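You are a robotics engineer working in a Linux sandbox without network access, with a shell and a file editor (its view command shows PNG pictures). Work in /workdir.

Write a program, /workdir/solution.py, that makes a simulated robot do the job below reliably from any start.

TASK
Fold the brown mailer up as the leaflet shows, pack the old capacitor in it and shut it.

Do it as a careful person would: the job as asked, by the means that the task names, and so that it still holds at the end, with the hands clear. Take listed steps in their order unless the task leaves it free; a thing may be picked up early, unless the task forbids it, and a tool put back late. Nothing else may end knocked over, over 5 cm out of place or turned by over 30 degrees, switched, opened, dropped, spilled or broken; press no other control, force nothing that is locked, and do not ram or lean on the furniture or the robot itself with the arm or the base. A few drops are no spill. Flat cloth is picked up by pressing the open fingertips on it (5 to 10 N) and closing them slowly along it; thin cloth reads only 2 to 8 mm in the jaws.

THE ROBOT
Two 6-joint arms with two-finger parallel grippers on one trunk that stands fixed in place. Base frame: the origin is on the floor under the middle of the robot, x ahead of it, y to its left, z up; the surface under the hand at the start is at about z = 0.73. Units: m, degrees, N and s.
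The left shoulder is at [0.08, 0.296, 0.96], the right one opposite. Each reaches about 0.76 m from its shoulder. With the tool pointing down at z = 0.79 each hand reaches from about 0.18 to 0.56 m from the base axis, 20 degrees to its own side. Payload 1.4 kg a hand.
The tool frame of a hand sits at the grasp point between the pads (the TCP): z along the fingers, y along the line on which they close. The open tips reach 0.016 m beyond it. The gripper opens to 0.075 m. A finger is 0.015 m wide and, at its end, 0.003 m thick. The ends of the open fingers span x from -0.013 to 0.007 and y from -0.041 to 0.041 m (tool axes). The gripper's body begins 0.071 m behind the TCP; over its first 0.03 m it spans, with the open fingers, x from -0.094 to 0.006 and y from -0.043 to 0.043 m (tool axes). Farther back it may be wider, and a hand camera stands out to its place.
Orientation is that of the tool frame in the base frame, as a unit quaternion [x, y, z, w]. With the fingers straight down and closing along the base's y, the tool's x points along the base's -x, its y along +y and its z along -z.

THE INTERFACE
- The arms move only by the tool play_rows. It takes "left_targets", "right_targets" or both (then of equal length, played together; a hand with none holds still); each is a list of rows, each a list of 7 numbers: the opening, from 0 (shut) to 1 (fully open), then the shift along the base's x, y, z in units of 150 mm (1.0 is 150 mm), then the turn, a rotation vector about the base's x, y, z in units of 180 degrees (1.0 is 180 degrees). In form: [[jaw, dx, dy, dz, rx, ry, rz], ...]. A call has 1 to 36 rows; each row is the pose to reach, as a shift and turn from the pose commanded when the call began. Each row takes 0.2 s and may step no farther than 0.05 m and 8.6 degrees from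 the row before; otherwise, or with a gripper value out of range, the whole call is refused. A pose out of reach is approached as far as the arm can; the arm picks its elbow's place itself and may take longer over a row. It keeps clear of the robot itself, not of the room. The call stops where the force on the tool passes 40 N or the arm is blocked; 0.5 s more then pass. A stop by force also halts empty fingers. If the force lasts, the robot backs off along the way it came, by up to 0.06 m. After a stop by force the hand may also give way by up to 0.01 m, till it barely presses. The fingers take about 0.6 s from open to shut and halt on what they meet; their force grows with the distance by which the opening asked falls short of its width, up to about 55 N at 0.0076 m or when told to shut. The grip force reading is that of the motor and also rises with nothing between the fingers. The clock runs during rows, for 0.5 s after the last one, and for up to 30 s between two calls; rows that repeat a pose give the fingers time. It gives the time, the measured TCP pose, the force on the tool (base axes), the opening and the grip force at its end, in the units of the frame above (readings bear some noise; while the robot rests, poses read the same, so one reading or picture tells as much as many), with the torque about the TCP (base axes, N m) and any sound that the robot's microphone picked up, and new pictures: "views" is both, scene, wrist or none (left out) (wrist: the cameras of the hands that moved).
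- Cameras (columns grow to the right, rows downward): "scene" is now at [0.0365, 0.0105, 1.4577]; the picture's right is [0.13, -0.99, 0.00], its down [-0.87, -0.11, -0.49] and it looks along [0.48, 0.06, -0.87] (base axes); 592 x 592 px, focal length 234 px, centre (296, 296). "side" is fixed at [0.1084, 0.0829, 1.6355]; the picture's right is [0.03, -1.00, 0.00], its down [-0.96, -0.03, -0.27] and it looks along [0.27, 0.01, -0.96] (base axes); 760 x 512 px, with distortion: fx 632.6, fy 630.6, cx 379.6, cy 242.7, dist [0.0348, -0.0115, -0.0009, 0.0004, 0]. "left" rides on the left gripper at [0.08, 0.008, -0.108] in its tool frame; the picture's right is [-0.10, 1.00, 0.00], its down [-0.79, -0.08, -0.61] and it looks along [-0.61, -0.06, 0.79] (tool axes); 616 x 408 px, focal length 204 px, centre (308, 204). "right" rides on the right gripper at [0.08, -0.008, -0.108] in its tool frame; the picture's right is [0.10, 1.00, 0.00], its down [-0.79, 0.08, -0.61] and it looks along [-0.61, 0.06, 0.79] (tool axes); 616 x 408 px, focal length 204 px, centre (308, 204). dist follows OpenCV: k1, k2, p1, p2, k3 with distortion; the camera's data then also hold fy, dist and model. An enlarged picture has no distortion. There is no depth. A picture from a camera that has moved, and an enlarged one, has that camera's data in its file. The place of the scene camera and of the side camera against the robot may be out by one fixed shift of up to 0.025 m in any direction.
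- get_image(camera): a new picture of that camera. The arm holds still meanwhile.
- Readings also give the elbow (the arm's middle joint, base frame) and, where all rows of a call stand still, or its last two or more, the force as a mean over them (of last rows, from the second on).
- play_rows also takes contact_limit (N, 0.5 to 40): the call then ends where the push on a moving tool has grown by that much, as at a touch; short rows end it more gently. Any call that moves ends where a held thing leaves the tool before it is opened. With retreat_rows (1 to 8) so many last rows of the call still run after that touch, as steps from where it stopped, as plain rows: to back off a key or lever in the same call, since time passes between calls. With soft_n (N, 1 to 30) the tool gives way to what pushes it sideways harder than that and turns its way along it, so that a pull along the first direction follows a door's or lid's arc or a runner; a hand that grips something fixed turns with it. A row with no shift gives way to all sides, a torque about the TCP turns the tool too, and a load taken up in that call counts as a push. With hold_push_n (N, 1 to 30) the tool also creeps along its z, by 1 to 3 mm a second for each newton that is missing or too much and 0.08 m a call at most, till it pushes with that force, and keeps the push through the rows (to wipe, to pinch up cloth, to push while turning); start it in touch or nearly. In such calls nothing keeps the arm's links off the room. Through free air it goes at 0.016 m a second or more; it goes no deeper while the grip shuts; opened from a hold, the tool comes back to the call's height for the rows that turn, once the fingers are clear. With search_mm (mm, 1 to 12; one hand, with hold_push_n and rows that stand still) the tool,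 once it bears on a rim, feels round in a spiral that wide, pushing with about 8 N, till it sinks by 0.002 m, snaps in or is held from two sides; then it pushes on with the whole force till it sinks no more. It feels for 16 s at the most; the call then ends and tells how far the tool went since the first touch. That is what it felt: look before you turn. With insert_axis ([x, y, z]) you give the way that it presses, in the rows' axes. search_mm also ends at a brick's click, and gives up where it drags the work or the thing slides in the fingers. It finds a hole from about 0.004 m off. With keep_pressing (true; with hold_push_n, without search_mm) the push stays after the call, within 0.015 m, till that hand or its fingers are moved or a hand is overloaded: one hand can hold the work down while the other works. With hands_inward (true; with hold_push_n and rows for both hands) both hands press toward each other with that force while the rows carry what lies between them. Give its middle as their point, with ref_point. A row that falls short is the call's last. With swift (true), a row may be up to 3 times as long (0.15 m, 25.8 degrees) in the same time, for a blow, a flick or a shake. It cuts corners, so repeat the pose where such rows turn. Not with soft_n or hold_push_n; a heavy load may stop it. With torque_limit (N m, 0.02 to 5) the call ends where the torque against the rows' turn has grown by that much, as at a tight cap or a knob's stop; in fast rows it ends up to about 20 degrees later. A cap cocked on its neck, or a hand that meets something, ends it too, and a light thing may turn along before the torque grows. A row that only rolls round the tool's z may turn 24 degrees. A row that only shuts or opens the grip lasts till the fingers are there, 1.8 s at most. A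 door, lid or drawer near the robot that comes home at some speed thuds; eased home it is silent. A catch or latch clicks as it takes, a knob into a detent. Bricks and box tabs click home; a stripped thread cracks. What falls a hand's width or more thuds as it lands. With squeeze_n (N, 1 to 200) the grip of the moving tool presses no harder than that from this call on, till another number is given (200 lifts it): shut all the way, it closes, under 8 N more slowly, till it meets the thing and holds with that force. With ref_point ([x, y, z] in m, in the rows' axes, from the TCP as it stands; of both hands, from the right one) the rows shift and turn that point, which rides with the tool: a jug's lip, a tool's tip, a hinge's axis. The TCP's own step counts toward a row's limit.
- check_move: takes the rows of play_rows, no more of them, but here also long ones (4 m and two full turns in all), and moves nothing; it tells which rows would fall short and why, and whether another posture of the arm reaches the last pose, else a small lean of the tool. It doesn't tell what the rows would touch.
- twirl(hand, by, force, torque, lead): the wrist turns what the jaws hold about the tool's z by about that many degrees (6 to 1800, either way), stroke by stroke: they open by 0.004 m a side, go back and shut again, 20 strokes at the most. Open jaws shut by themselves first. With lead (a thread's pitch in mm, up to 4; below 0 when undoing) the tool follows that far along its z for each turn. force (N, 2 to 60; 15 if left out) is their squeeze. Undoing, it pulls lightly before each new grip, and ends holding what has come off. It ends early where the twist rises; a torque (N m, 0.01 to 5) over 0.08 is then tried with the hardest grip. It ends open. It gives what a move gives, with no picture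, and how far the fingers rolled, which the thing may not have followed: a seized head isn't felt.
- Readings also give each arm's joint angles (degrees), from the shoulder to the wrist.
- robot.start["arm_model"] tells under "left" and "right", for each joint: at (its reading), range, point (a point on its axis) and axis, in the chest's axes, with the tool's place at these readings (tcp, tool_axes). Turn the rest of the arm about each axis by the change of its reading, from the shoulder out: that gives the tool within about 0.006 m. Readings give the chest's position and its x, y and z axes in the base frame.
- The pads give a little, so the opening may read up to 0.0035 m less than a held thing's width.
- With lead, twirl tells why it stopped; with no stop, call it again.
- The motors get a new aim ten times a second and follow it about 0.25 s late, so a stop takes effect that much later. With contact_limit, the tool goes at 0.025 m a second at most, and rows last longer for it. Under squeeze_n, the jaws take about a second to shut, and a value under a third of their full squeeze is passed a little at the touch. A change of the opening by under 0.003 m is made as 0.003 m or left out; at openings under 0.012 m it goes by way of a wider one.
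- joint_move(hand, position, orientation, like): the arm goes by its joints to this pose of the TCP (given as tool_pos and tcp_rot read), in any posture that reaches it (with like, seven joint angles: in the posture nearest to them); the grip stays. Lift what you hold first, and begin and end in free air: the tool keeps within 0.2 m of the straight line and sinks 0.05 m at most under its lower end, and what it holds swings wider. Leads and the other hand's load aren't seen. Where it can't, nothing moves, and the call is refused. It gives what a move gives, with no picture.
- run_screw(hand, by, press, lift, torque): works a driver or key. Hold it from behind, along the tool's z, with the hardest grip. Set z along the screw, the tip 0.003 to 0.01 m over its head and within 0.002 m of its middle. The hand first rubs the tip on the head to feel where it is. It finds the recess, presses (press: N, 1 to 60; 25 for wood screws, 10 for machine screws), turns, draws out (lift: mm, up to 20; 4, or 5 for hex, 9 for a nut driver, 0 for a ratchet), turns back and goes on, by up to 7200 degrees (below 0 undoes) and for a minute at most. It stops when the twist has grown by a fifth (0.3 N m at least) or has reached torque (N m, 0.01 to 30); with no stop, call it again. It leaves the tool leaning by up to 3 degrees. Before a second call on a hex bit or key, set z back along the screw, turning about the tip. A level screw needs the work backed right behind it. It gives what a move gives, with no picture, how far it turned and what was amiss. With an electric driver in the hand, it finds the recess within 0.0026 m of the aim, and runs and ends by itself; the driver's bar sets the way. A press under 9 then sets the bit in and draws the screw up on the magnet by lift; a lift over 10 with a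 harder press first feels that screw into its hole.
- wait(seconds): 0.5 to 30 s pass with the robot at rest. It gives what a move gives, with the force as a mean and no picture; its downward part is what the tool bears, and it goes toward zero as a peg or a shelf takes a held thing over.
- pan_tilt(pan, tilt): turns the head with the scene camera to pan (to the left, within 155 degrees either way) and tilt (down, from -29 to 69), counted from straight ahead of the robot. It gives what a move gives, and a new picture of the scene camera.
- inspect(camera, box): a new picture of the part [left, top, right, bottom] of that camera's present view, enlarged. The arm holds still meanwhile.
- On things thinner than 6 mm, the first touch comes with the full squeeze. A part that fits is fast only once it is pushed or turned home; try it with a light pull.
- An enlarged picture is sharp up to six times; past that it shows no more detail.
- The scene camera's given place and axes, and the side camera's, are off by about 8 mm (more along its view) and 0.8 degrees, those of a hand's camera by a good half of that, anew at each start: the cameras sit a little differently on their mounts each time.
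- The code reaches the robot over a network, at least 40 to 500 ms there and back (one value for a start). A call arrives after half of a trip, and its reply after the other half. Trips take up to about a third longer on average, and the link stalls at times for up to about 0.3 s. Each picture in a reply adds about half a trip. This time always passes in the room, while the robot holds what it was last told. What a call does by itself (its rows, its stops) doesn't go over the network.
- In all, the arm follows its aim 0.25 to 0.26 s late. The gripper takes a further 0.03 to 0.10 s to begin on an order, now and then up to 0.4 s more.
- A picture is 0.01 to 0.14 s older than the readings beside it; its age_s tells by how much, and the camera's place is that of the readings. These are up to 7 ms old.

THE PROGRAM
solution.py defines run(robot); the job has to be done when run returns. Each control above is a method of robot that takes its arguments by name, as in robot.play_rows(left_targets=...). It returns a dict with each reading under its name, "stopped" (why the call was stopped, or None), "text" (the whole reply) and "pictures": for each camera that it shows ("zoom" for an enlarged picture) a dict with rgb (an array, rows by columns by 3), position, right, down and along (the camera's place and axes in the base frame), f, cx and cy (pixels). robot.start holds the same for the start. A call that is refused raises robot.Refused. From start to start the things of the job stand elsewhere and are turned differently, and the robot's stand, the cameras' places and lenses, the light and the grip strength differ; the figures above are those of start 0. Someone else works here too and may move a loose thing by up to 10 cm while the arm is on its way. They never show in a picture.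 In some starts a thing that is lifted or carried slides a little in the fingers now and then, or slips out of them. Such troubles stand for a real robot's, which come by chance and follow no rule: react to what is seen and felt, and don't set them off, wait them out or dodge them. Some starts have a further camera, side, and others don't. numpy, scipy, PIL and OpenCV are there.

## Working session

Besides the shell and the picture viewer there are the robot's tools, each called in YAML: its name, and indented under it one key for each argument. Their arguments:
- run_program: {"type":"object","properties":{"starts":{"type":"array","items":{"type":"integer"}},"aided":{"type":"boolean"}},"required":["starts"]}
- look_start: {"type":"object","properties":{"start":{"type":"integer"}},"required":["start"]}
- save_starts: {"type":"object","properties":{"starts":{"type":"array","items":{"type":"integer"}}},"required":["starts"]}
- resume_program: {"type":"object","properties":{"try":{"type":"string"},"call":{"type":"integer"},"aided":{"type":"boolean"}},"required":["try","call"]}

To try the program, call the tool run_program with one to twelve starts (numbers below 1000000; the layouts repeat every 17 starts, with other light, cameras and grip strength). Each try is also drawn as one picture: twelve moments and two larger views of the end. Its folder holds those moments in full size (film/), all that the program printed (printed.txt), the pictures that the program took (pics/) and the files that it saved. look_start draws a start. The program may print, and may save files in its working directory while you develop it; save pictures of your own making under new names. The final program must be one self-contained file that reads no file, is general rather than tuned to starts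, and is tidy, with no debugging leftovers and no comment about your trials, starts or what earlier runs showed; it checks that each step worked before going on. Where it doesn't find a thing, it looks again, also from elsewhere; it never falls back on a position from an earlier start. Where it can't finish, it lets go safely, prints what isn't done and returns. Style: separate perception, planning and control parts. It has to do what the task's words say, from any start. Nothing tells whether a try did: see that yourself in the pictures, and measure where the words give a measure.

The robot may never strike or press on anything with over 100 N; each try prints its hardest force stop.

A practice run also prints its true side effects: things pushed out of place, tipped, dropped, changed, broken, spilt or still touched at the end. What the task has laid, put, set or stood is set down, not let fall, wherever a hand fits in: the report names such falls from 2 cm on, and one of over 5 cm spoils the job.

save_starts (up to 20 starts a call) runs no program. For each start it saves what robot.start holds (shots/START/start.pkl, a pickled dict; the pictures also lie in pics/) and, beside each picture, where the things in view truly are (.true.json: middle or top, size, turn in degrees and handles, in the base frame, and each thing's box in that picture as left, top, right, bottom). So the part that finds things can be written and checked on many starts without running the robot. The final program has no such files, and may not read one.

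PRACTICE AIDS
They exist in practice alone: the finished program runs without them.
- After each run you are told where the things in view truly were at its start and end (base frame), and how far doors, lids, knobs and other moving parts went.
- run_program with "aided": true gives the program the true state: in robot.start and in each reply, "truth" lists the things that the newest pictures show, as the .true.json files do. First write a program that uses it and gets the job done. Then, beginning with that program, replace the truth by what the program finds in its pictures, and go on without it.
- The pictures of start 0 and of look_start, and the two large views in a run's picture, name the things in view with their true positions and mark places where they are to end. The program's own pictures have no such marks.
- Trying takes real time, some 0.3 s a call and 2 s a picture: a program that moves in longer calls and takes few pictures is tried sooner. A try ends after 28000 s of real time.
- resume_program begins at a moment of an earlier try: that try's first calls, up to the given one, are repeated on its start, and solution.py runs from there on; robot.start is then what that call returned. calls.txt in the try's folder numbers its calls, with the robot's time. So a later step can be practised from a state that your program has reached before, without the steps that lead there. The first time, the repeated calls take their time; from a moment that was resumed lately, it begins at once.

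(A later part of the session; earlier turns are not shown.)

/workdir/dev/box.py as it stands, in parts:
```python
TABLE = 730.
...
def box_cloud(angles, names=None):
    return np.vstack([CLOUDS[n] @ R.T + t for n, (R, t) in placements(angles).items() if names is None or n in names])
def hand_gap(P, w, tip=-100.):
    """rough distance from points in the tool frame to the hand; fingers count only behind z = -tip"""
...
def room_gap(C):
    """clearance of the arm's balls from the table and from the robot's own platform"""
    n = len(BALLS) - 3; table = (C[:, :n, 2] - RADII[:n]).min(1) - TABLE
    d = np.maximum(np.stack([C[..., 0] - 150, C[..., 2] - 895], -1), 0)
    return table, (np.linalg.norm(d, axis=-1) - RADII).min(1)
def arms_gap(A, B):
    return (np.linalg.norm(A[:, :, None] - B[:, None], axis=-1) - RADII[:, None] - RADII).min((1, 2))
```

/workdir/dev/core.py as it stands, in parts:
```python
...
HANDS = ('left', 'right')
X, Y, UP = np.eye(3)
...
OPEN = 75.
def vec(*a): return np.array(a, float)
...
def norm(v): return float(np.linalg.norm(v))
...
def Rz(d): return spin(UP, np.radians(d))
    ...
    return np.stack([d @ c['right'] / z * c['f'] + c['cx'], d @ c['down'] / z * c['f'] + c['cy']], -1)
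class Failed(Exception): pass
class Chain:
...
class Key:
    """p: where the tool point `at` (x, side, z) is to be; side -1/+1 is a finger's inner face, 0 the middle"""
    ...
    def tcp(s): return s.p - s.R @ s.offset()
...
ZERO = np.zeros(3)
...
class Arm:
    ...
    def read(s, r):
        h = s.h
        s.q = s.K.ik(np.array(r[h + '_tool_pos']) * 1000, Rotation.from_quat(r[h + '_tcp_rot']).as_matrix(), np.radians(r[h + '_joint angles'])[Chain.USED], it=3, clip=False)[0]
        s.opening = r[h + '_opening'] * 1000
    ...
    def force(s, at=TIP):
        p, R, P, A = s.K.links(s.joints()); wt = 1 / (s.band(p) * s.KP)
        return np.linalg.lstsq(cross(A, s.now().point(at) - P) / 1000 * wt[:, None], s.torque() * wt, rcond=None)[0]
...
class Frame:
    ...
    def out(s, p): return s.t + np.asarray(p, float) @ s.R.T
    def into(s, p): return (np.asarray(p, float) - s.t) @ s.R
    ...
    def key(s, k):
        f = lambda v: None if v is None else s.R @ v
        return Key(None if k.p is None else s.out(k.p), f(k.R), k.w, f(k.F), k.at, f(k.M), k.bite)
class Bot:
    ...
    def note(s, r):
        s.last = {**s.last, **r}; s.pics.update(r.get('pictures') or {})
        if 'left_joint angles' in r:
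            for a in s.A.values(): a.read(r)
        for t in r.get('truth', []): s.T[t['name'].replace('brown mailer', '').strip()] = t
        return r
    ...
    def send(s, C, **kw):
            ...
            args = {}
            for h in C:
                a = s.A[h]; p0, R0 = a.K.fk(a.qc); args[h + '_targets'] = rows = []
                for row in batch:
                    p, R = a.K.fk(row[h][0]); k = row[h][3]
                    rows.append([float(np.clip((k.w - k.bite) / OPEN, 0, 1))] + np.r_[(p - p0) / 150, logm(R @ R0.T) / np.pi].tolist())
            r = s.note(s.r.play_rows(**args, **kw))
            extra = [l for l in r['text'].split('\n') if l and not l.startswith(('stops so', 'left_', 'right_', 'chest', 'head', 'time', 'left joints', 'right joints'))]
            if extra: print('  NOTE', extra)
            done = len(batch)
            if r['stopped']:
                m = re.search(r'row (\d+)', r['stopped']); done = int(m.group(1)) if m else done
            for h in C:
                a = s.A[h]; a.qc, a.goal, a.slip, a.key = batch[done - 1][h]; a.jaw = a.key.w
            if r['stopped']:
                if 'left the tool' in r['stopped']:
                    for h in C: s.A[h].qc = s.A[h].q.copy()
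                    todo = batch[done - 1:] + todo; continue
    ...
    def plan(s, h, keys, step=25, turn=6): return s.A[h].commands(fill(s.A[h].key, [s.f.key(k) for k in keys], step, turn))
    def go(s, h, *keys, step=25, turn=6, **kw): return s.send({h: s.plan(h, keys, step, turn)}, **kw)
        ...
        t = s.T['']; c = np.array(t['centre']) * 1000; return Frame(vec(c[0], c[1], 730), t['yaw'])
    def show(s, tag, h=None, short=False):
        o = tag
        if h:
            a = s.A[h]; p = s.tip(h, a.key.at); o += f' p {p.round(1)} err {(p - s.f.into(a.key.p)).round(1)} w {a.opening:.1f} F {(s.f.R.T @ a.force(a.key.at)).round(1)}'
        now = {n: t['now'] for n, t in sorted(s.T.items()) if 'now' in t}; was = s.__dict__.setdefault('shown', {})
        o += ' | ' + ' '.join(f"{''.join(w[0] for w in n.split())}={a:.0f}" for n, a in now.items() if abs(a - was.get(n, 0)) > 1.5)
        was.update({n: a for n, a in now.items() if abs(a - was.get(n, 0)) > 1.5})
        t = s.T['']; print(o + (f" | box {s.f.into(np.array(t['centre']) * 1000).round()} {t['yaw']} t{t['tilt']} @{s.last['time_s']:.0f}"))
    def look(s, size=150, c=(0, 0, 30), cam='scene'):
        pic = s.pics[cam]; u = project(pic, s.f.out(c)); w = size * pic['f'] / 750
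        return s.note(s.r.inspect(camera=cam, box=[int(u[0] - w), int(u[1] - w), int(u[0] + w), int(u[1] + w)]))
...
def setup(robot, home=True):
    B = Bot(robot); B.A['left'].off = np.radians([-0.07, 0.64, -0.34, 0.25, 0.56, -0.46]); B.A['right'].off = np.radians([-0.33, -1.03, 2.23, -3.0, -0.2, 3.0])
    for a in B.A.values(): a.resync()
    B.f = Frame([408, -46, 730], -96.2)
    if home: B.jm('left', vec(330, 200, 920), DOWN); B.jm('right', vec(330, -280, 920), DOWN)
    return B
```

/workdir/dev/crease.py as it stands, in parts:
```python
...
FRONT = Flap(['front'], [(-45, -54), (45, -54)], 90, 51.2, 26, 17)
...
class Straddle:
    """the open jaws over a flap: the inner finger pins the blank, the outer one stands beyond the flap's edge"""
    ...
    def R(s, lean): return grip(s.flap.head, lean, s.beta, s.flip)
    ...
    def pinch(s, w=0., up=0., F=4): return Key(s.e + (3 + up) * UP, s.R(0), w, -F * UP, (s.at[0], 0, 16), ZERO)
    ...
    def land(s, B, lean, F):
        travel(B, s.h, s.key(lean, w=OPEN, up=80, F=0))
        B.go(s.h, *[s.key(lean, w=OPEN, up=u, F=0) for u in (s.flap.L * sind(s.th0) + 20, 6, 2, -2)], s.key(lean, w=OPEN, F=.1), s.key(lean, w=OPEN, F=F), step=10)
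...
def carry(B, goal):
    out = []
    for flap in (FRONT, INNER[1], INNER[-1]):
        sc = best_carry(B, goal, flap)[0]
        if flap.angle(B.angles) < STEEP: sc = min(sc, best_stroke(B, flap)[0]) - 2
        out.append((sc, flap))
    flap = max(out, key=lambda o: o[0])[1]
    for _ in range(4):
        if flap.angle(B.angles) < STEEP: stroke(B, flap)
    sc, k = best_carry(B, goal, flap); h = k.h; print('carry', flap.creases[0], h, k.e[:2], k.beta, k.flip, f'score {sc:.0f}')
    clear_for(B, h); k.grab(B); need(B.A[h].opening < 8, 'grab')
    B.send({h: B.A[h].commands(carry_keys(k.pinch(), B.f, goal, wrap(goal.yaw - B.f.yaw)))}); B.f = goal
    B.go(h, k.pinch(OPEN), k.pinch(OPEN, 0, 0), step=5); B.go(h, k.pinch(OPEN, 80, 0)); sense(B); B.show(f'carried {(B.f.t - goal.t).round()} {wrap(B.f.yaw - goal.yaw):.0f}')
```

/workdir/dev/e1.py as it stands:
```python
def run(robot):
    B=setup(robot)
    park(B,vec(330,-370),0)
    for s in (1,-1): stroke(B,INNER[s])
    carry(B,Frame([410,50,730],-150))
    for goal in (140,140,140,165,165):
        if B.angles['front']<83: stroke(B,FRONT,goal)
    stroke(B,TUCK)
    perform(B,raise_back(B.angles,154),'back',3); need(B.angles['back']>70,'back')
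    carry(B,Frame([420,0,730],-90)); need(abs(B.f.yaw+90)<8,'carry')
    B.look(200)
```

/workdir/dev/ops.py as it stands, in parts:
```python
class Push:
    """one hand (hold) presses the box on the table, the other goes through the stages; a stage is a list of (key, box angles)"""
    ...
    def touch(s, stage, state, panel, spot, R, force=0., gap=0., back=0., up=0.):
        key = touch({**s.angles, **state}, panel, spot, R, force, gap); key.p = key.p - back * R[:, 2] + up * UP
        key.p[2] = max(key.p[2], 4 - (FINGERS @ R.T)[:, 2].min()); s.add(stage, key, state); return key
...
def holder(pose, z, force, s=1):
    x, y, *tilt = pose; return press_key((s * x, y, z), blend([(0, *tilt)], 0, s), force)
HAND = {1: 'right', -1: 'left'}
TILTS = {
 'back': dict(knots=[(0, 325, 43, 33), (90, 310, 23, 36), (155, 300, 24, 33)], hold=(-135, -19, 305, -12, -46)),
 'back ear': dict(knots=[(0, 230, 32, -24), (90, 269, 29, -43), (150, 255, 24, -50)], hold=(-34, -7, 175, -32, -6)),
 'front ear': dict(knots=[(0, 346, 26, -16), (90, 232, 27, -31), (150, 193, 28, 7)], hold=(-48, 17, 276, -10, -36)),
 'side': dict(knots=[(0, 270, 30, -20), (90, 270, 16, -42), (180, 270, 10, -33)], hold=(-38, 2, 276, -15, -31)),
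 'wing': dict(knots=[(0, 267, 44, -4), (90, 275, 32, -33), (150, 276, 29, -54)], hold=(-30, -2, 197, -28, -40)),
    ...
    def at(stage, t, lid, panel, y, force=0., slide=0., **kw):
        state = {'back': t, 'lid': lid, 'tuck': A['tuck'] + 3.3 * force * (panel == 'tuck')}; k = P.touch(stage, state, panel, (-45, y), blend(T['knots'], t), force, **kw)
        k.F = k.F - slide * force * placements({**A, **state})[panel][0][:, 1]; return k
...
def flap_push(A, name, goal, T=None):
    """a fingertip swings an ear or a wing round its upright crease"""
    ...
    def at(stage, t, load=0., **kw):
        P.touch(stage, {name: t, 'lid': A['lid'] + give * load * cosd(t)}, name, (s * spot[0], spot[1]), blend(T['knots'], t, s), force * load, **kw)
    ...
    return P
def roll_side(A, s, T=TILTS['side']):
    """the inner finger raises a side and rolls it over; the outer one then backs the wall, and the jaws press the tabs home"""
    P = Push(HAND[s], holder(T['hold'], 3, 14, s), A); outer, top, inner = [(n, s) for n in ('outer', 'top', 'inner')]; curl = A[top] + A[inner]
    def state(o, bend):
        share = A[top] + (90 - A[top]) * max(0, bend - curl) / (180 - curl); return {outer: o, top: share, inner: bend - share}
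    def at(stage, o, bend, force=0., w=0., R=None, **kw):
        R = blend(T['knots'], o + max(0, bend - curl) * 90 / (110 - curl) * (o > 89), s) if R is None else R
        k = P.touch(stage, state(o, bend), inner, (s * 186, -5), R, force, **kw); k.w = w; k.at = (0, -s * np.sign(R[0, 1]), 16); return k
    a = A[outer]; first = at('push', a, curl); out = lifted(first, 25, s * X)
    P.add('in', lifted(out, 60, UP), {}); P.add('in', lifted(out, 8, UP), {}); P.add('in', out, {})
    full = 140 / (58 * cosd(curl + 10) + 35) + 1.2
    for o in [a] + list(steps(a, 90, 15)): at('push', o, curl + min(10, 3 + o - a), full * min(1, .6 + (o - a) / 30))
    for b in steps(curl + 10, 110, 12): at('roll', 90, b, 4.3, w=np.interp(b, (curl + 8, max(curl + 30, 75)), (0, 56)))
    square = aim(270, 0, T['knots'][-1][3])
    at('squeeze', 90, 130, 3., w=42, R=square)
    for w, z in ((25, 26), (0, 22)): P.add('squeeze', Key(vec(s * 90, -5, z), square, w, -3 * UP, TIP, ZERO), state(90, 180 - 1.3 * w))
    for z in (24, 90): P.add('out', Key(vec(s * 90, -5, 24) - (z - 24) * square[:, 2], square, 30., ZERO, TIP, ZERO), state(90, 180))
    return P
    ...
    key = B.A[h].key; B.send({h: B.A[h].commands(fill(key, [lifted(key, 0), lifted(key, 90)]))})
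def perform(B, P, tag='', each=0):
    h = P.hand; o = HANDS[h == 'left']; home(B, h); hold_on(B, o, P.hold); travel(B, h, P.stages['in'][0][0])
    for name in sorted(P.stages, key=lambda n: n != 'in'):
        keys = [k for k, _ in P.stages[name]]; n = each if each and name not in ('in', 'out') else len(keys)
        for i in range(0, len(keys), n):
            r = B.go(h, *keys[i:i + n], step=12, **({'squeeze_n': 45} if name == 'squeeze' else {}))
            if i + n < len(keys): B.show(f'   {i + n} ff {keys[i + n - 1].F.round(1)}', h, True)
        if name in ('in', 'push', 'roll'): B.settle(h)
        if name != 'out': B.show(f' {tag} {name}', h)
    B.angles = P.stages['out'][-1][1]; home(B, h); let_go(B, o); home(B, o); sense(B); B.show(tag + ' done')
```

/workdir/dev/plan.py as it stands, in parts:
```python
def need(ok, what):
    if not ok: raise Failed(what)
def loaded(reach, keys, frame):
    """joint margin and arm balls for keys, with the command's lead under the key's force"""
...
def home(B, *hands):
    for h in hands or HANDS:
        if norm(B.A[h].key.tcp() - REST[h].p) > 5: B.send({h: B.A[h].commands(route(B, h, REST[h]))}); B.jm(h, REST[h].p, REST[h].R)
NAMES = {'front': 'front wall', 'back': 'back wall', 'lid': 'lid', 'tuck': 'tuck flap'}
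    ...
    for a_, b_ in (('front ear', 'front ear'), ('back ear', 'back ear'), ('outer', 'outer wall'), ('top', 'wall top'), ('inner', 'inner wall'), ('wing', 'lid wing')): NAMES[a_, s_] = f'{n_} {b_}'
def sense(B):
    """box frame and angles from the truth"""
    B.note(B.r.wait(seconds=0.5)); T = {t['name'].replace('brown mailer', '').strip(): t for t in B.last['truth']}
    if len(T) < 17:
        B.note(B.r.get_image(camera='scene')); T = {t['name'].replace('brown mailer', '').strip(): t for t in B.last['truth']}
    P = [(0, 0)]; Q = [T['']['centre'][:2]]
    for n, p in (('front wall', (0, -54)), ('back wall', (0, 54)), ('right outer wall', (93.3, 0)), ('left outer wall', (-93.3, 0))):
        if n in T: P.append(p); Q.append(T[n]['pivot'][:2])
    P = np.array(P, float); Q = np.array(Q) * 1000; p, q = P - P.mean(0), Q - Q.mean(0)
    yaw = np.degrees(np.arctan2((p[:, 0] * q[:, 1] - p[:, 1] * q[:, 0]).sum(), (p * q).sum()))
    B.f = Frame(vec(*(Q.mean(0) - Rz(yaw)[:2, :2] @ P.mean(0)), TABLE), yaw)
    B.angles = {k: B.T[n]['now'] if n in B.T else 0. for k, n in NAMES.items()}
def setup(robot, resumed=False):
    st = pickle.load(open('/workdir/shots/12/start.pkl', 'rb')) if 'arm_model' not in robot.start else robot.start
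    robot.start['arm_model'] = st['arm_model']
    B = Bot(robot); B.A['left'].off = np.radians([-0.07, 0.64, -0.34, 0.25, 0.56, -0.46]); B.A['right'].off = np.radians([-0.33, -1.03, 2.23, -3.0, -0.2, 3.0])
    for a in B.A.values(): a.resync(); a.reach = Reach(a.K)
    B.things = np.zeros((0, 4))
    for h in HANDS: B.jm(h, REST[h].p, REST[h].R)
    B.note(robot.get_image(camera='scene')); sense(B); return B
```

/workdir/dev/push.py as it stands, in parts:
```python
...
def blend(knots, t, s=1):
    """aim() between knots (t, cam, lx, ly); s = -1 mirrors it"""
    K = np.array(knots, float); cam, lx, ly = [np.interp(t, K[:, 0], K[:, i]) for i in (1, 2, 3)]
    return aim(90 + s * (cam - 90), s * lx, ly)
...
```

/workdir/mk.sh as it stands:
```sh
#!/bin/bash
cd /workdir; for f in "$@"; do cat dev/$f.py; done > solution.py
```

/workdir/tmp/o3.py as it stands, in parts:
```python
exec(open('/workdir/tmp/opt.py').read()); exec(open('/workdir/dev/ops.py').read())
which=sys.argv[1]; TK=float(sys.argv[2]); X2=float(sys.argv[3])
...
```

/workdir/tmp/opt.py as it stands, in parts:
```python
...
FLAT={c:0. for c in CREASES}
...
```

View /workdir/runs/045_start12/film.png

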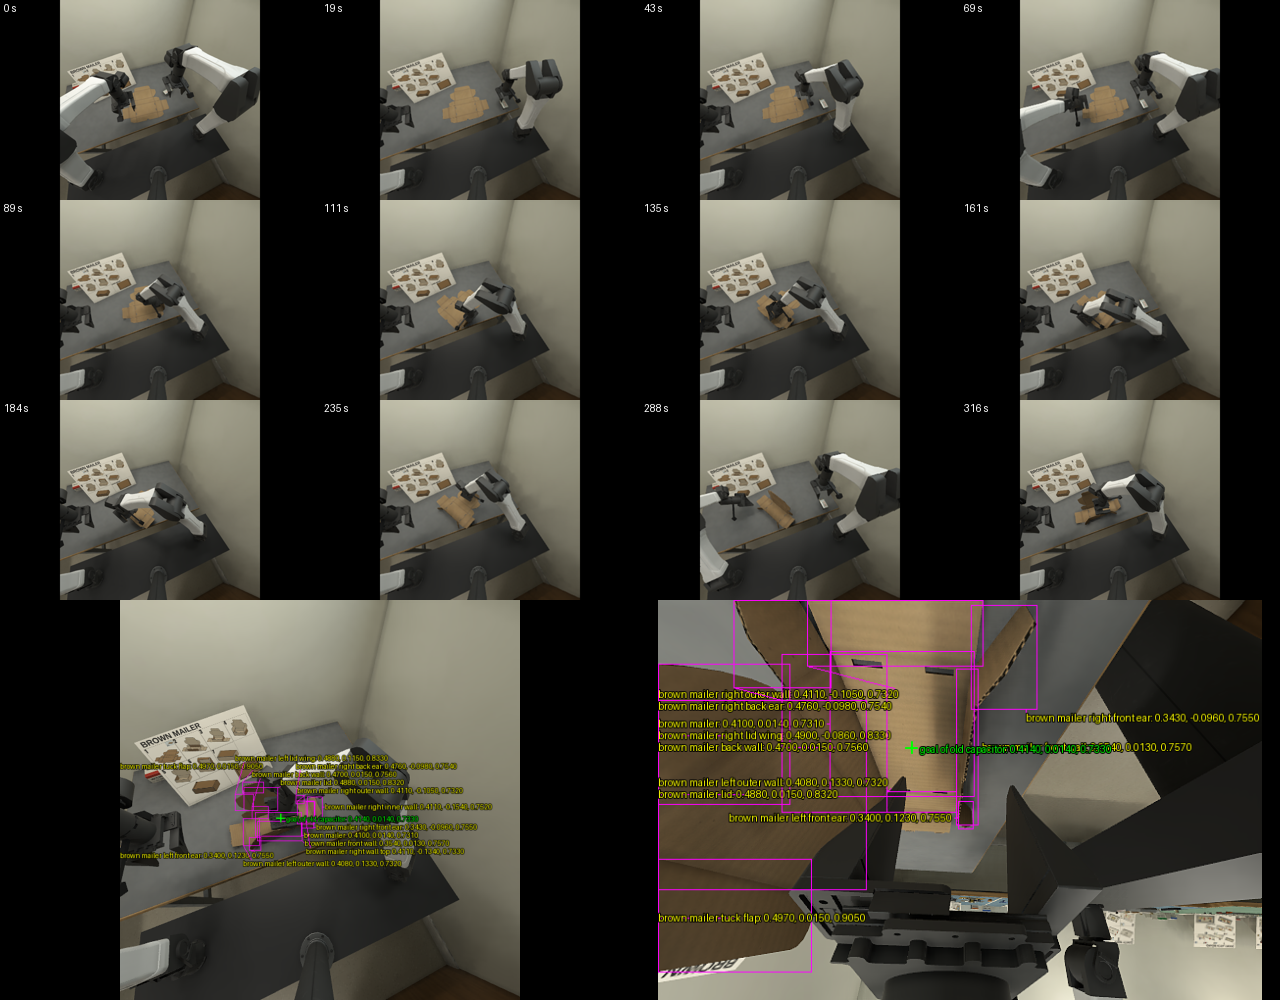

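View /workdir/tmp/a.png

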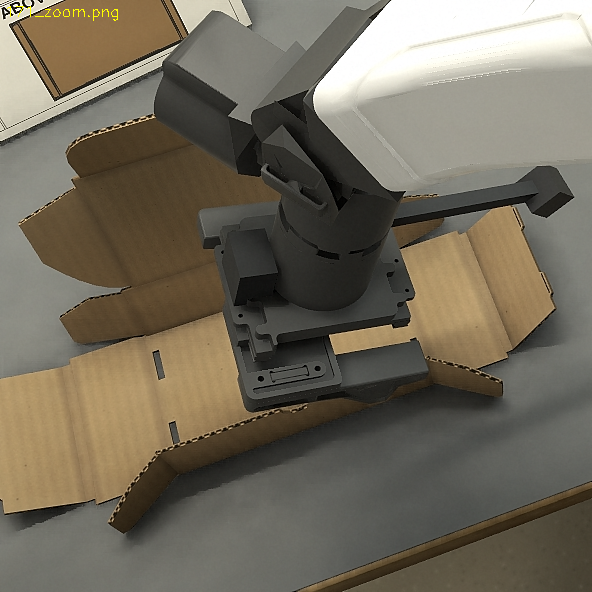

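```bash
cd /workdir && python3 - <<'E'
s=open('dev/core.py').read()
s=s.replace("            if extra: print('  NOTE', extra)\n","            if extra: print('  NOTE', [e[:70] for e in extra])\n            if globals().get('WATCH'): s.show('      .', quiet=True)\n")
s=s.replace("def show(s, tag, h=None, short=False):","def show(s, tag, h=None, quiet=False):")
s=s.replace("""        t = s.T['']; print(o + (f" | box {s.f.into(np.array(t['centre']) * 1000).round()} {t['yaw']} t{t['tilt']} @{s.last['time_s']:.0f}"))""",
"""        t = s.T['']; d = s.f.into(np.array(t['centre']) * 1000); dy = (t['yaw'] - s.f.yaw + 180) % 360 - 180
        if norm(d[:2]) > 1.5 or abs(dy) > 1.2 or t['tilt'] > 1: o += f" box {d[0]:.0f},{d[1]:.0f},{d[2]:.0f} y{dy:.0f} t{t['tilt']}"
        if not quiet or '=' in o: print(o + f" @{s.last['time_s']:.0f}")""")
s=s.replace("""o += f' p {p.round(1)} err {(p - s.f.into(a.key.p)).round(1)} w {a.opening:.1f} F {(s.f.R.T @ a.force(a.key.at)).round(1)}'""",
"""o += f' p {fmt(p)} e {fmt(p - s.f.into(a.key.p))} F {fmt(s.f.R.T @ a.force(a.key.at))}' + (f' w {a.opening:.0f}' if a.opening > .6 else '')""")
s=s.replace("class Failed(Exception): pass","def fmt(v, n=0): return ','.join(f'{x + 0:.{n}f}'.replace('-0', '0') if abs(x) < .5 and n == 0 else f'{x:.{n}f}' for x in v)\nclass Failed(Exception): pass")
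open('dev/core.py','w').write(s)
s=open('dev/ops.py').read()
s=s.replace("B.show(f'   {i + n} ff {keys[i + n - 1].F.round(1)}', h, True)","B.show(f'   {i + n}', h)")
open('dev/ops.py','w').write(s)
open('dev/e1.py','w').write('''def run(robot):
    global WATCH
    B=setup(robot); B.show('start'); WATCH=1
    carry(B,Frame([420,0,730],-90)); need(abs(B.f.yaw+90)<8,'carry'); WATCH=0
    for e in ('back ear','front ear'):
        for s in (1,-1): perform(B,flap_push(B.angles,(e,s),152),e,4 if s==1 else 0)
    B.look(200)
''')
E
./mk.sh core box plan crease push acts ops e1; grep -n " 29[0-9]\.[0-9] s" runs/045_start12/calls.txt
```

```text
128:128 290.9 s play_rows
129:129 291.9 s joint_move
130:130 293.2 s wait
131:131 293.5 s get_image
132:132 297.6 s play_rows
```

resume_program:
  try: "045_start12"
  call: 131
  aided: true

```text
start 12: the program crashed; ended at 321 s after 13 calls; force stops 0; side effects: none; picture: runs/046_start12/film.png
truly, at the start (base frame, m): brown mailer middle [0.408, -0.046, 0.731], turned -96.0 degrees; old capacitor middle [0.505, -0.298, 0.746], turned -76.0 degrees; brown mailer inside top [0.412, -0.046, 0.733], turned -96.0 degrees; brown mailer left front ear middle [0.343, 0.076, 0.731], turned to -0.0 degrees (shut 90.0, open 0.0); brown mailer left outer wall middle [0.421, 0.073, 0.731], turned to -0.0 degrees (shut 90.0, open 0.0); brown mailer front wall middle [0.329, -0.037, 0.731], turned to 0.0 degrees (shut 90.0, open 0.0); brown mailer left wall top middle [0.424, 0.101, 0.731], turned to 0.0 degrees (shut 90.0, open 0.0); brown mailer left inner wall middle [0.427, 0.129, 0.731], turned to 0.0 degrees (shut 90.0, open 0.0); brown mailer left back ear middle [0.498, 0.059, 0.731], turned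 to 0.0 degrees (shut 90.0, open 0.0); brown mailer right inner wall middle [0.389, -0.221, 0.731], turned to 0.0 degrees (shut 90.0, open 0.0); brown mailer right front ear middle [0.318, -0.15, 0.731], turned to -0.0 degrees (shut 90.0, open 0.0); brown mailer right wall top middle [0.392, -0.193, 0.731], turned to 0.0 degrees (shut 90.0, open 0.0); brown mailer back wall middle [0.487, -0.054, 0.731], turned to -0.0 degrees (shut 90.0, open 0.0); brown mailer right outer wall middle [0.395, -0.164, 0.731], turned to -0.0 degrees (shut 90.0, open 0.0); brown mailer right back ear middle [0.473, -0.167, 0.731], turned to 0.0 degrees (shut 90.0, open 0.0); brown mailer left lid wing middle [0.577, 0.037, 0.731], turned to 0.0 degrees (shut 90.0, open 0.0)
truly, at the end (base frame, m): brown mailer middle [0.535, 0.025, 0.732], turned -105.0 degrees; old capacitor middle [0.33, -0.373, 0.746], turned 0.0 degrees; brown mailer inside top [0.539, 0.024, 0.733], turned -105.0 degrees; brown mailer right inner wall middle [0.49, -0.139, 0.749], turned to 34.9 degrees (shut 90.0, open 0.0); brown mailer right front ear middle [0.44, -0.062, 0.755], turned to -33.9 degrees (shut 90.0, open 0.0); brown mailer right wall top middle [0.496, -0.117, 0.732], turned to 5.8 degrees (shut 90.0, open 0.0); brown mailer right outer wall middle [0.504, -0.09, 0.731], turned to -0.0 degrees (shut 90.0, open 0.0); brown mailer right lid wing middle [0.574, -0.089, 0.835], turned to 6.5 degrees (shut 90.0, open 0.0); brown mailer right back ear middle [0.567, -0.1, 0.754], turned to -13.9 degrees (shut 90.0, open 0.0); brown mailer front wall middle [0.481, 0.04, 0.757], turned to 85.7 degrees (shut 90.0, open 0.0); brown mailer lid middle [0.602, 0.007, 0.834], turned to 1.1 degrees (shut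 90.0, open 0.0); brown mailer back wall middle [0.591, 0.01, 0.757], turned to 80.5 degrees (shut 90.0, open 0.0); brown mailer tuck flap middle [0.605, 0.006, 0.907], turned to 21.8 degrees (shut 90.0, open 0.0); brown mailer left front ear middle [0.497, 0.149, 0.755], turned to -33.5 degrees (shut 90.0, open 0.0); brown mailer left lid wing middle [0.629, 0.104, 0.835], turned to 0.0 degrees (shut 90.0, open 0.0); brown mailer left outer wall middle [0.566, 0.14, 0.732], turned to 0.0 degrees (shut 90.0, open 0.0)
truly, parts that move: brown mailer left front ear turns from 90 (shut) to 0 (open) degrees: -0 at the start, -70.6 to -0 on the way, -33.5 at the end; brown mailer left outer wall turns from 90 (shut) to 0 (open) degrees: -0 at the start, -0.1 to 1.1 on the way, 0 at the end; brown mailer front wall turns from 90 (shut) to 0 (open) degrees: 0 at the start, 0 to 159.2 on the way, 85.7 at the end; brown mailer left wall top turns from 90 (shut) to 0 (open) degrees: 0 at the start, 0 to 12.8 on the way, 0.4 at the end; brown mailer left inner wall turns from 90 (shut) to 0 (open) degrees: 0 at the start, -0.1 to 50.5 on the way, 23 at the end; brown mailer left back ear turns from 90 (shut) to 0 (open) degrees: 0 at the start, -29.3 to 0.3 on the way, -13.9 at the end; brown mailer right inner wall turns from 90 (shut) to 0 (open) degrees: 0 at the start, 0 to 80 on the way, 34.9 at the end; brown mailer right front ear turns from 90 (shut) to 0 (open) degrees: -0 at the start, -70.6 to -0 on the way, -33.9 at the end
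start | fw=87 lfe=-34 rbe=-14 rfe=-34 riw=40 rwt=8 tf=22 @298
carry ('top', 1) right [148.   0.] 0 1 score 12
      . | bw=115 lbe=-14 l=7 rlw=17 box -7,5,2 y0 t0 @303
      . | bw=84 l=1 rlw=6 box -40,37,1 y13 t0 @306
      . | bw=82 box -41,38,2 y14 t0 @311
      . | riw=35 rwt=6 box -90,80,2 y46 t0 @314
carried [115.  25.   0.] -15 |  @320
Traceback (most recent call last):
  File "solution.py", line 618, in run
    carry(B,Frame([420,0,730],-90)); need(abs(B.f.yaw+90)<8,'carry'); WATCH=0
                                     ~~~~^^^^^^^^^^^^^^^^^^^^^^^^^^^
  File "solution.py", line 307, in need
    if not ok: raise Failed(what)
               ^^^^^^^^^^^^^^^^^^
<run_path>.Failed: carry
```

```bash
cd /workdir && python3 - <<'E'
s=open('dev/plan.py').read()
a=s.index("def sense(B):"); b=s.index("def setup(robot, resumed")
s=s[:a]+'''def sense(B, cams=()):
    """box frame and angles from the truth"""
    name = lambda t: t['name'].replace('brown mailer', '').strip()
    B.note(B.r.wait(seconds=0.5)); T = {name(t): t for t in B.last['truth']}
    for cam in cams or (('scene',) if len(T) < 17 else ()): B.note(B.r.get_image(camera=cam)); T.update({name(t): t for t in B.last['truth']})
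    P = [(0, 0)]; Q = [T['']['centre'][:2]]
    for n, p in (('front wall', (0, -54)), ('back wall', (0, 54)), ('right outer wall', (93.3, 0)), ('left outer wall', (-93.3, 0))):
        if n in T: P.append(p); Q.append(T[n]['pivot'][:2])
    P = np.array(P, float); Q = np.array(Q) * 1000; p, q = P - P.mean(0), Q - Q.mean(0)
    yaw = np.degrees(np.arctan2((p[:, 0] * q[:, 1] - p[:, 1] * q[:, 0]).sum(), (p * q).sum()))
    B.f = Frame(vec(*(Q.mean(0) - Rz(yaw)[:2, :2] @ P.mean(0)), TABLE), yaw); old = getattr(B, 'angles', {})
    B.angles = {k: T[n]['now'] if n in T else old.get(k, 0.) for k, n in NAMES.items()}
    if 'back wall' not in T and 'lid' in T: p = B.f.into(np.array(T['lid']['pivot']) * 1000); B.angles['back'] = np.degrees(np.arctan2(p[2] - 1.5, p[1] - 54))
    missing = [n for n in NAMES.values() if n not in T]
    if cams and missing: print('unseen', missing)
'''+s[b:]
s=s.replace("B.note(robot.get_image(camera='scene')); sense(B); return B","sense(B, ('left', 'right', 'scene')); return B")
open('dev/plan.py','w').write(s)
s=open('dev/crease.py').read()
s=s.replace("out.append((sc, flap))\n    flap = max","out.append((sc + 3 * (flap is FRONT and B.angles['front'] > 70), flap))\n    flap = max")
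open('dev/crease.py','w').write(s)
E
./mk.sh core box plan crease push acts ops e1; python3 -c "
import json;d=json.load(open('shots/12/pics/000_scene.true.json'));print([t for t in d['things'] if t['name'].endswith('lid')])"
```

```text
[]
```

resume_program:
  try: "045_start12"
  call: 131
  aided: true

```text
start 12: the program ran to its end; ended at 495 s after 87 calls; force stops 0; side effects: none; picture: runs/047_start12/film.png
truly, at the start (base frame, m): brown mailer middle [0.408, -0.046, 0.731], turned -96.0 degrees; old capacitor middle [0.505, -0.298, 0.746], turned -76.0 degrees; brown mailer inside top [0.412, -0.046, 0.733], turned -96.0 degrees; brown mailer left front ear middle [0.343, 0.076, 0.731], turned to -0.0 degrees (shut 90.0, open 0.0); brown mailer left outer wall middle [0.421, 0.073, 0.731], turned to -0.0 degrees (shut 90.0, open 0.0); brown mailer front wall middle [0.329, -0.037, 0.731], turned to 0.0 degrees (shut 90.0, open 0.0); brown mailer left wall top middle [0.424, 0.101, 0.731], turned to 0.0 degrees (shut 90.0, open 0.0); brown mailer left inner wall middle [0.427, 0.129, 0.731], turned to 0.0 degrees (shut 90.0, open 0.0); brown mailer left back ear middle [0.498, 0.059, 0.731], turned to 0.0 degrees (shut 90.0, open 0.0); brown mailer right inner wall middle [0.389, -0.221, 0.731], turned to 0.0 degrees (shut 90.0, open 0.0); brown mailer right front ear middle [0.318, -0.15, 0.731], turned to -0.0 degrees (shut 90.0, open 0.0); brown mailer right wall top middle [0.392, -0.193, 0.731], turned to 0.0 degrees (shut 90.0, open 0.0); brown mailer back wall middle [0.487, -0.054, 0.731], turned to -0.0 degrees (shut 90.0, open 0.0); brown mailer right outer wall middle [0.395, -0.164, 0.731], turned to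 -0.0 degrees (shut 90.0, open 0.0); brown mailer right back ear middle [0.473, -0.167, 0.731], turned to 0.0 degrees (shut 90.0, open 0.0); brown mailer left lid wing middle [0.577, 0.037, 0.731], turned to 0.0 degrees (shut 90.0, open 0.0)
truly, at the end (base frame, m): brown mailer middle [0.413, 0.011, 0.731], turned -89.0 degrees; old capacitor middle [0.33, -0.373, 0.746], turned 0.0 degrees; brown mailer inside top [0.417, 0.011, 0.733], turned -89.0 degrees; brown mailer left inner wall middle [0.411, 0.185, 0.742], turned to 23.0 degrees (shut 90.0, open 0.0); brown mailer right inner wall middle [0.415, -0.157, 0.752], turned to 39.8 degrees (shut 90.0, open 0.0); brown mailer left front ear middle [0.374, 0.102, 0.761], turned to 85.4 degrees (shut 90.0, open 0.0); brown mailer left wall top middle [0.411, 0.159, 0.732], turned to 0.3 degrees (shut 90.0, open 0.0); brown mailer left outer wall middle [0.412, 0.13, 0.732], turned to 0.1 degrees (shut 90.0, open 0.0); brown mailer right wall top middle [0.415, -0.137, 0.733], turned to 7.6 degrees (shut 90.0, open 0.0); brown mailer right front ear middle [0.376, -0.081, 0.761], turned to 87.2 degrees (shut 90.0, open 0.0); brown mailer left lid wing middle [0.509, 0.113, 0.827], turned to 0.0 degrees (shut 90.0, open 0.0); brown mailer left back ear middle [0.455, 0.105, 0.763], turned to 81.0 degrees (shut 90.0, open 0.0); brown mailer right outer wall middle [0.415, -0.108, 0.732], turned to 0.7 degrees (shut 90.0, open 0.0); brown mailer right lid wing middle [0.512, -0.088, 0.827], turned to 0.1 degrees (shut 90.0, open 0.0); brown mailer right back ear middle [0.457, -0.081, 0.763], turned to 83.0 degrees (shut 90.0, open 0.0); brown mailer front wall middle [0.352, 0.01, 0.756], turned to 73.4 degrees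 (shut 90.0, open 0.0)
truly, parts that move: brown mailer left front ear turns from 90 (shut) to 0 (open) degrees: -0 at the start, -33.6 to 156.9 on the way, 85.4 at the end; brown mailer left outer wall turns from 90 (shut) to 0 (open) degrees: -0 at the start, -0 to 0.2 on the way, 0.1 at the end; brown mailer front wall turns from 90 (shut) to 0 (open) degrees: 0 at the start, 0 to 90.6 on the way, 73.4 at the end; brown mailer left wall top turns from 90 (shut) to 0 (open) degrees: 0 at the start, 0 to 0.4 on the way, 0.3 at the end; brown mailer left inner wall turns from 90 (shut) to 0 (open) degrees: 0 at the start, 0 to 23 on the way, 23 at the end; brown mailer left back ear turns from 90 (shut) to 0 (open) degrees: 0 at the start, -14 to 146.1 on the way, 81 at the end; brown mailer right inner wall turns from 90 (shut) to 0 (open) degrees: 0 at the start, 0 to 39.9 on the way, 39.8 at the end; brown mailer right front ear turns from 90 (shut) to 0 (open) degrees: -0 at the start, -33.6 to 160.1 on the way, 87.2 at the end
unseen ['back wall', 'left back ear', 'left inner wall']
start | fw=87 lfe=-34 rbe=-14 rfe=-34 riw=40 rwt=8 tf=22 @297
carry front right [ 45. -54.] 20 -1 score 11
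      . | bw=82 @302
      . | lbe=-14 @306
      . | bw=80 fw=88 box -1,3,1 y1 t0 @310
      . | bw=77 fw=91 box 18,30,2 y61 t0 @314
      . | fw=87 box -11,-7,1 y1 t0 @317
carried [-7. 11.  0.] 1 |  @320
 back ear in p 123,91,19 e 2,-2,1 F -1,0,-1 | liw=23 @341
   4 p 120,40,31 e -6,-4,1 F -1,0,-1 | bw=84 rbe=45 @344
   8 p 84,24,40 e -6,2,5 F -3,2,-3 | bw=82 rbe=106 @346
 back ear push p 57,41,32 e -1,3,1 F 0,0,-1 | bw=68 rbe=148 @350
back ear done | rbe=83 @367
 back ear in p -122,93,18 e -1,1,0 F -1,-1,1 | lbe=-9 @384
 back ear push p -57,42,33 e 1,3,2 F 1,1,-1 | bw=66 lbe=145 @391
back ear done | lbe=81 @408
 front ear in p 118,-83,25 e 1,1,0 F -1,0,-2 |  @422
   4 p 125,-38,33 e -4,12,6 F -1,1,-1 | rfe=39 @424
   8 p 97,-17,32 e -5,2,4 F 0,0,1 | fw=89 rfe=89 @428
   12 p 65,-32,27 e -2,-8,-1 F 0,-1,1 | fw=79 rfe=145 @431
 front ear push p 57,-34,29 e -3,-3,1 F 0,0,0 | rfe=152 @435
front ear done | rfe=87 @452
 front ear in p -116,-87,21 e 0,0,0 F 1,1,-5 |  @466
 front ear push p -58,-35,30 e 2,0,-1 F 1,0,0 | fw=75 lfe=149 @477
front ear done | lfe=85 @494
```

```bash
cd /workdir
cat > dev/e1.py <<'E'
def run(robot):
    global WATCH
    B=setup(robot); B.show('start'); WATCH=1
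    k=Straddle(FRONT,'right',vec(20,-54,0),20,-1,75,37); h='right'
    for lean in (0,8):
        k.land(B,0,.5)
        p=lambda w,F=4: Key(k.e+3*UP,k.R(lean),w,-F*UP,(k.at[0],0,16),ZERO)
        B.go(h,p(OPEN,10)); B.go(h,p(0,10),p(0),step=3,squeeze_n=25); B.show('pinched',h)
        B.go(h,p(OPEN),p(OPEN,0),step=2); B.go(h,k.pinch(OPEN,80,0)); sense(B); B.show('released'); print(B.angles['front'])
    home(B); B.look(200)
E
./mk.sh core box plan crease push acts ops e1; tail -2 runs/047_start12/calls.txt
```

```text
217 494.6 s get_image
218 495.1 s inspect
```

resume_program:
  try: "047_start12"
  call: 217
  aided: true

```text
start 12: the program ran to its end; ended at 547 s after 25 calls; force stops 0; side effects: none; picture: runs/048_start12/film.png
truly, at the start (base frame, m): brown mailer middle [0.408, -0.046, 0.731], turned -96.0 degrees; old capacitor middle [0.505, -0.298, 0.746], turned -76.0 degrees; brown mailer inside top [0.412, -0.046, 0.733], turned -96.0 degrees; brown mailer left front ear middle [0.343, 0.076, 0.731], turned to -0.0 degrees (shut 90.0, open 0.0); brown mailer left outer wall middle [0.421, 0.073, 0.731], turned to -0.0 degrees (shut 90.0, open 0.0); brown mailer front wall middle [0.329, -0.037, 0.731], turned to 0.0 degrees (shut 90.0, open 0.0); brown mailer left wall top middle [0.424, 0.101, 0.731], turned to 0.0 degrees (shut 90.0, open 0.0); brown mailer left inner wall middle [0.427, 0.129, 0.731], turned to 0.0 degrees (shut 90.0, open 0.0); brown mailer left back ear middle [0.498, 0.059, 0.731], turned to 0.0 degrees (shut 90.0, open 0.0); brown mailer right inner wall middle [0.389, -0.221, 0.731], turned to 0.0 degrees (shut 90.0, open 0.0); brown mailer right front ear middle [0.318, -0.15, 0.731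], turned to -0.0 degrees (shut 90.0, open 0.0); brown mailer right wall top middle [0.392, -0.193, 0.731], turned to 0.0 degrees (shut 90.0, open 0.0); brown mailer back wall middle [0.487, -0.054, 0.731], turned to -0.0 degrees (shut 90.0, open 0.0); brown mailer right outer wall middle [0.395, -0.164, 0.731], turned to -0.0 degrees (shut 90.0, open 0.0); brown mailer right back ear middle [0.473, -0.167, 0.731], turned to 0.0 degrees (shut 90.0, open 0.0); brown mailer left lid wing middle [0.577, 0.037, 0.731], turned to 0.0 degrees (shut 90.0, open 0.0)
truly, at the end (base frame, m): brown mailer middle [0.416, 0.011, 0.731], turned -89.0 degrees; old capacitor middle [0.33, -0.373, 0.746], turned 0.0 degrees; brown mailer inside top [0.42, 0.011, 0.733], turned -89.0 degrees; brown mailer left inner wall middle [0.412, 0.185, 0.742], turned to 22.9 degrees (shut 90.0, open 0.0); brown mailer right inner wall middle [0.419, -0.157, 0.751], turned to 39.7 degrees (shut 90.0, open 0.0); brown mailer left wall top middle [0.413, 0.159, 0.732], turned to 0.3 degrees (shut 90.0, open 0.0); brown mailer left front ear middle [0.382, 0.102, 0.757], turned to 85.4 degrees (shut 90.0, open 0.0); brown mailer left outer wall middle [0.413, 0.13, 0.732], turned to 0.0 degrees (shut 90.0, open 0.0); brown mailer right wall top middle [0.419, -0.137, 0.732], turned to 7.6 degrees (shut 90.0, open 0.0); brown mailer left lid wing middle [0.509, 0.113, 0.828], turned to 0.0 degrees (shut 90.0, open 0.0); brown mailer right front ear middle [0.386, -0.081, 0.757], turned to 87.1 degrees (shut 90.0, open 0.0); brown mailer left back ear middle [0.456, 0.105, 0.763], turned to 81.0 degrees (shut 90.0, open 0.0); brown mailer right outer wall middle [0.418, -0.108, 0.732], turned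 to 0.4 degrees (shut 90.0, open 0.0); brown mailer right lid wing middle [0.513, -0.088, 0.828], turned to 0.1 degrees (shut 90.0, open 0.0); brown mailer right back ear middle [0.46, -0.081, 0.763], turned to 83.0 degrees (shut 90.0, open 0.0); brown mailer front wall middle [0.361, 0.01, 0.757], turned to 87.4 degrees (shut 90.0, open 0.0)
truly, parts that move: brown mailer left front ear turns from 90 (shut) to 0 (open) degrees: -0 at the start, -33.6 to 156.9 on the way, 85.4 at the end; brown mailer left outer wall turns from 90 (shut) to 0 (open) degrees: -0 at the start, -0 to 0.2 on the way, 0 at the end; brown mailer front wall turns from 90 (shut) to 0 (open) degrees: 0 at the start, 0 to 92.6 on the way, 87.4 at the end; brown mailer left wall top turns from 90 (shut) to 0 (open) degrees: 0 at the start, 0 to 0.4 on the way, 0.3 at the end; brown mailer left inner wall turns from 90 (shut) to 0 (open) degrees: 0 at the start, 0 to 23 on the way, 22.9 at the end; brown mailer left back ear turns from 90 (shut) to 0 (open) degrees: 0 at the start, -14 to 146.1 on the way, 81 at the end; brown mailer right inner wall turns from 90 (shut) to 0 (open) degrees: 0 at the start, 0 to 39.9 on the way, 39.7 at the end; brown mailer right front ear turns from 90 (shut) to 0 (open) degrees: -0 at the start, -33.6 to 160.1 on the way, 87.1 at the end
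unseen ['back wall', 'lid', 'tuck flap']
start | fw=73 lbe=81 lfe=85 liw=23 rbe=83 rfe=87 riw=40 rwt=8 @498
      . | bw=66 tf=21 @504
      . | fw=88 box -0,2,1 y0 t0 @514
pinched p 20,-50,2 e 0,4,-1 F 0,-1,-2 w 2 |  box -0,2,1 y0 t0 @514
released |  @522
87.4
      . | fw=93 box 0,2,3 y0 t1 @533
pinched p 17,-49,6 e -3,5,3 F 0,0,-4 w 3 |  box 0,2,3 y0 t1 @533
      . | fw=87 box 0,3,1 y0 t0 @538
released |  @541
87.4
```

```bash
cd /workdir
python3 - <<'E'
s=open('dev/ops.py').read()
s=s.replace("def roll_side(","""def nudge_back(A, s=1, T=TILTS['wing']):
    \"\"\"a fingertip behind a wing sets the back wall upright\"\"\"
    P = Push(HAND[s], holder(TILTS['side']['hold'], 3, 12, s), A); R = blend(T['knots'], 0, s); a = A['back']
    def at(stage, t, force=0., **kw): P.touch(stage, {'back': t}, ('wing', s), (s * 108, 166), R, force, **kw)
    at('in', a, gap=12, back=65); at('in', a, gap=12); at('push', a); at('push', (a + 96) / 2, 1.); at('push', 96, 1.5)
    at('out', 86); at('out', 85, gap=15); at('out', 85, gap=15, back=65)
    return P
def roll_side(""")
s=s.replace("def perform(","""def check(B, P):
    h = P.hand; o = HANDS[h == 'left']; out = {}
    for name, stage in P.stages.items():
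        keys = [k for k, _ in stage]; q, m, C = loaded(B.A[h].reach, keys, B.f)
        out[name] = fmt([m.min(), room_gap(C)[0].min(), min(hand_gap((box_cloud(a) - k.tcp()) @ k.R, k.w, 34).min() for k, a in stage), arms_gap(C, loaded(B.A[o].reach, [P.hold], B.f)[2]).min()])
    print('   check', out, 'hold', fmt([hand_gap((np.vstack([box_cloud(a) for st in P.stages.values() for _, a in st]) - P.hold.tcp()) @ P.hold.R, 0, 20).min()]))
def perform(""")
s=s.replace("h = P.hand; o = HANDS[h == 'left']; home(B, h); hold_on","h = P.hand; o = HANDS[h == 'left']; check(B, P); home(B, h); hold_on")
open('dev/ops.py','w').write(s)
open('dev/e1.py','w').write('''def run(robot):
    B=setup(robot); B.angles.update(back=66,tuck=21); B.show('start')
    perform(B,nudge_back(B.angles),'nudge'); B.look(170)
    for s in (-1,1):
        perform(B,roll_side(B.angles,s),'side',2); B.look(170)
''')
E
./mk.sh core box plan crease push acts ops e1; tail -3 runs/048_start12/calls.txt
cat > tmp/chk.py <<'E'
exec(open('/workdir/tmp/opt.py').read()); exec(open('/workdir/dev/ops.py').read())
def both(**k): return {(n.replace('_',' '),s):v for n,v in k.items() for s in (1,-1)}
B.f=Frame([416,11,730],-89)
A={**FLAT,'front':87,'back':66,'tuck':21,**both(back_ear=82,front_ear=86,inner=23)}
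check(B,nudge_back(A)); A['back']=82
check(B,roll_side(A,-1)); A['inner',1]=40; A['top',1]=8; check(B,roll_side(A,1))
for n,st in roll_side(A,1).stages.items():
    for k,a in st: print(n,fmt(k.p),fmt(k.F,1),round(k.w),[round(a[c,1]) for c in ('outer','top','inner')])
E
python3 tmp/chk.py
```

```text
240 545.6 s play_rows
241 546.7 s joint_move
242 547.0 s inspect
   check {'in': '1,124,11,180', 'push': '6,129,2,148', 'out': '12,144,6,154'} hold -2
   check {'push': '38,59,7,91', 'in': '38,59,21,238', 'roll': '41,84,15,71', 'squeeze': '39,62,-3,48', 'out': '48,64,11,57'} hold 11
   check {'push': '41,74,9,77', 'in': '39,74,24,227', 'roll': '40,85,17,72', 'squeeze': '38,62,-3,48', 'out': '48,64,11,57'} hold 11
push 182,-5,22 -0.0,0.0,0.0 0 [0, 8, 40]
push 180,-5,24 -1.6,0.0,1.3 0 [0, 10, 41]
push 165,-5,47 -3.1,0.0,1.1 0 [13, 14, 44]
push 153,-5,62 -3.3,0.0,0.4 0 [26, 14, 44]
push 138,-5,74 -3.3,0.0,-0.4 0 [39, 14, 44]
push 121,-5,82 -3.1,0.0,-1.1 0 [51, 14, 44]
push 103,-5,87 -2.8,0.0,-1.8 0 [64, 14, 44]
push 84,-5,87 -2.3,0.0,-2.4 0 [77, 14, 44]
push 65,-5,83 -1.8,0.0,-2.8 0 [90, 14, 44]
in 207,-5,82 0.0,0.0,0.0 0 [0, 8, 40]
in 207,-5,30 0.0,0.0,0.0 0 [0, 8, 40]
in 207,-5,22 0.0,0.0,0.0 0 [0, 8, 40]
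roll 61,-5,77 -1.6,0.0,-4.0 32 [90, 21, 48]
roll 57,-5,70 -0.8,0.0,-4.2 56 [90, 27, 52]
roll 55,-5,64 -0.1,0.0,-4.3 56 [90, 34, 56]
roll 54,-5,58 0.7,0.0,-4.2 56 [90, 40, 60]
roll 54,-5,51 1.5,0.0,-4.0 56 [90, 47, 63]
squeeze 57,-5,38 1.9,0.0,-2.3 42 [90, 59, 71]
squeeze 90,-5,26 -0.0,-0.0,-3.0 25 [90, 70, 78]
squeeze 90,-5,22 -0.0,-0.0,-3.0 0 [90, 90, 90]
out 90,-5,24 0.0,0.0,0.0 30 [90, 90, 90]
out 90,-41,79 0.0,0.0,0.0 30 [90, 90, 90]
```

```bash
cd /workdir && sed -i "s/P = Push(HAND\[s\], holder(TILTS\['side'\]\['hold'\], 3, 12, s), A); R/P = Push(HAND[s], holder((-38, -12, 276, -15, -37), 3, 12, s), A); R/" dev/ops.py && ./mk.sh core box plan crease push acts ops e1 && python3 tmp/chk.py | head -1
```

```text
   check {'in': '1,124,11,197', 'push': '6,129,2,156', 'out': '12,144,6,165'} hold -2
```

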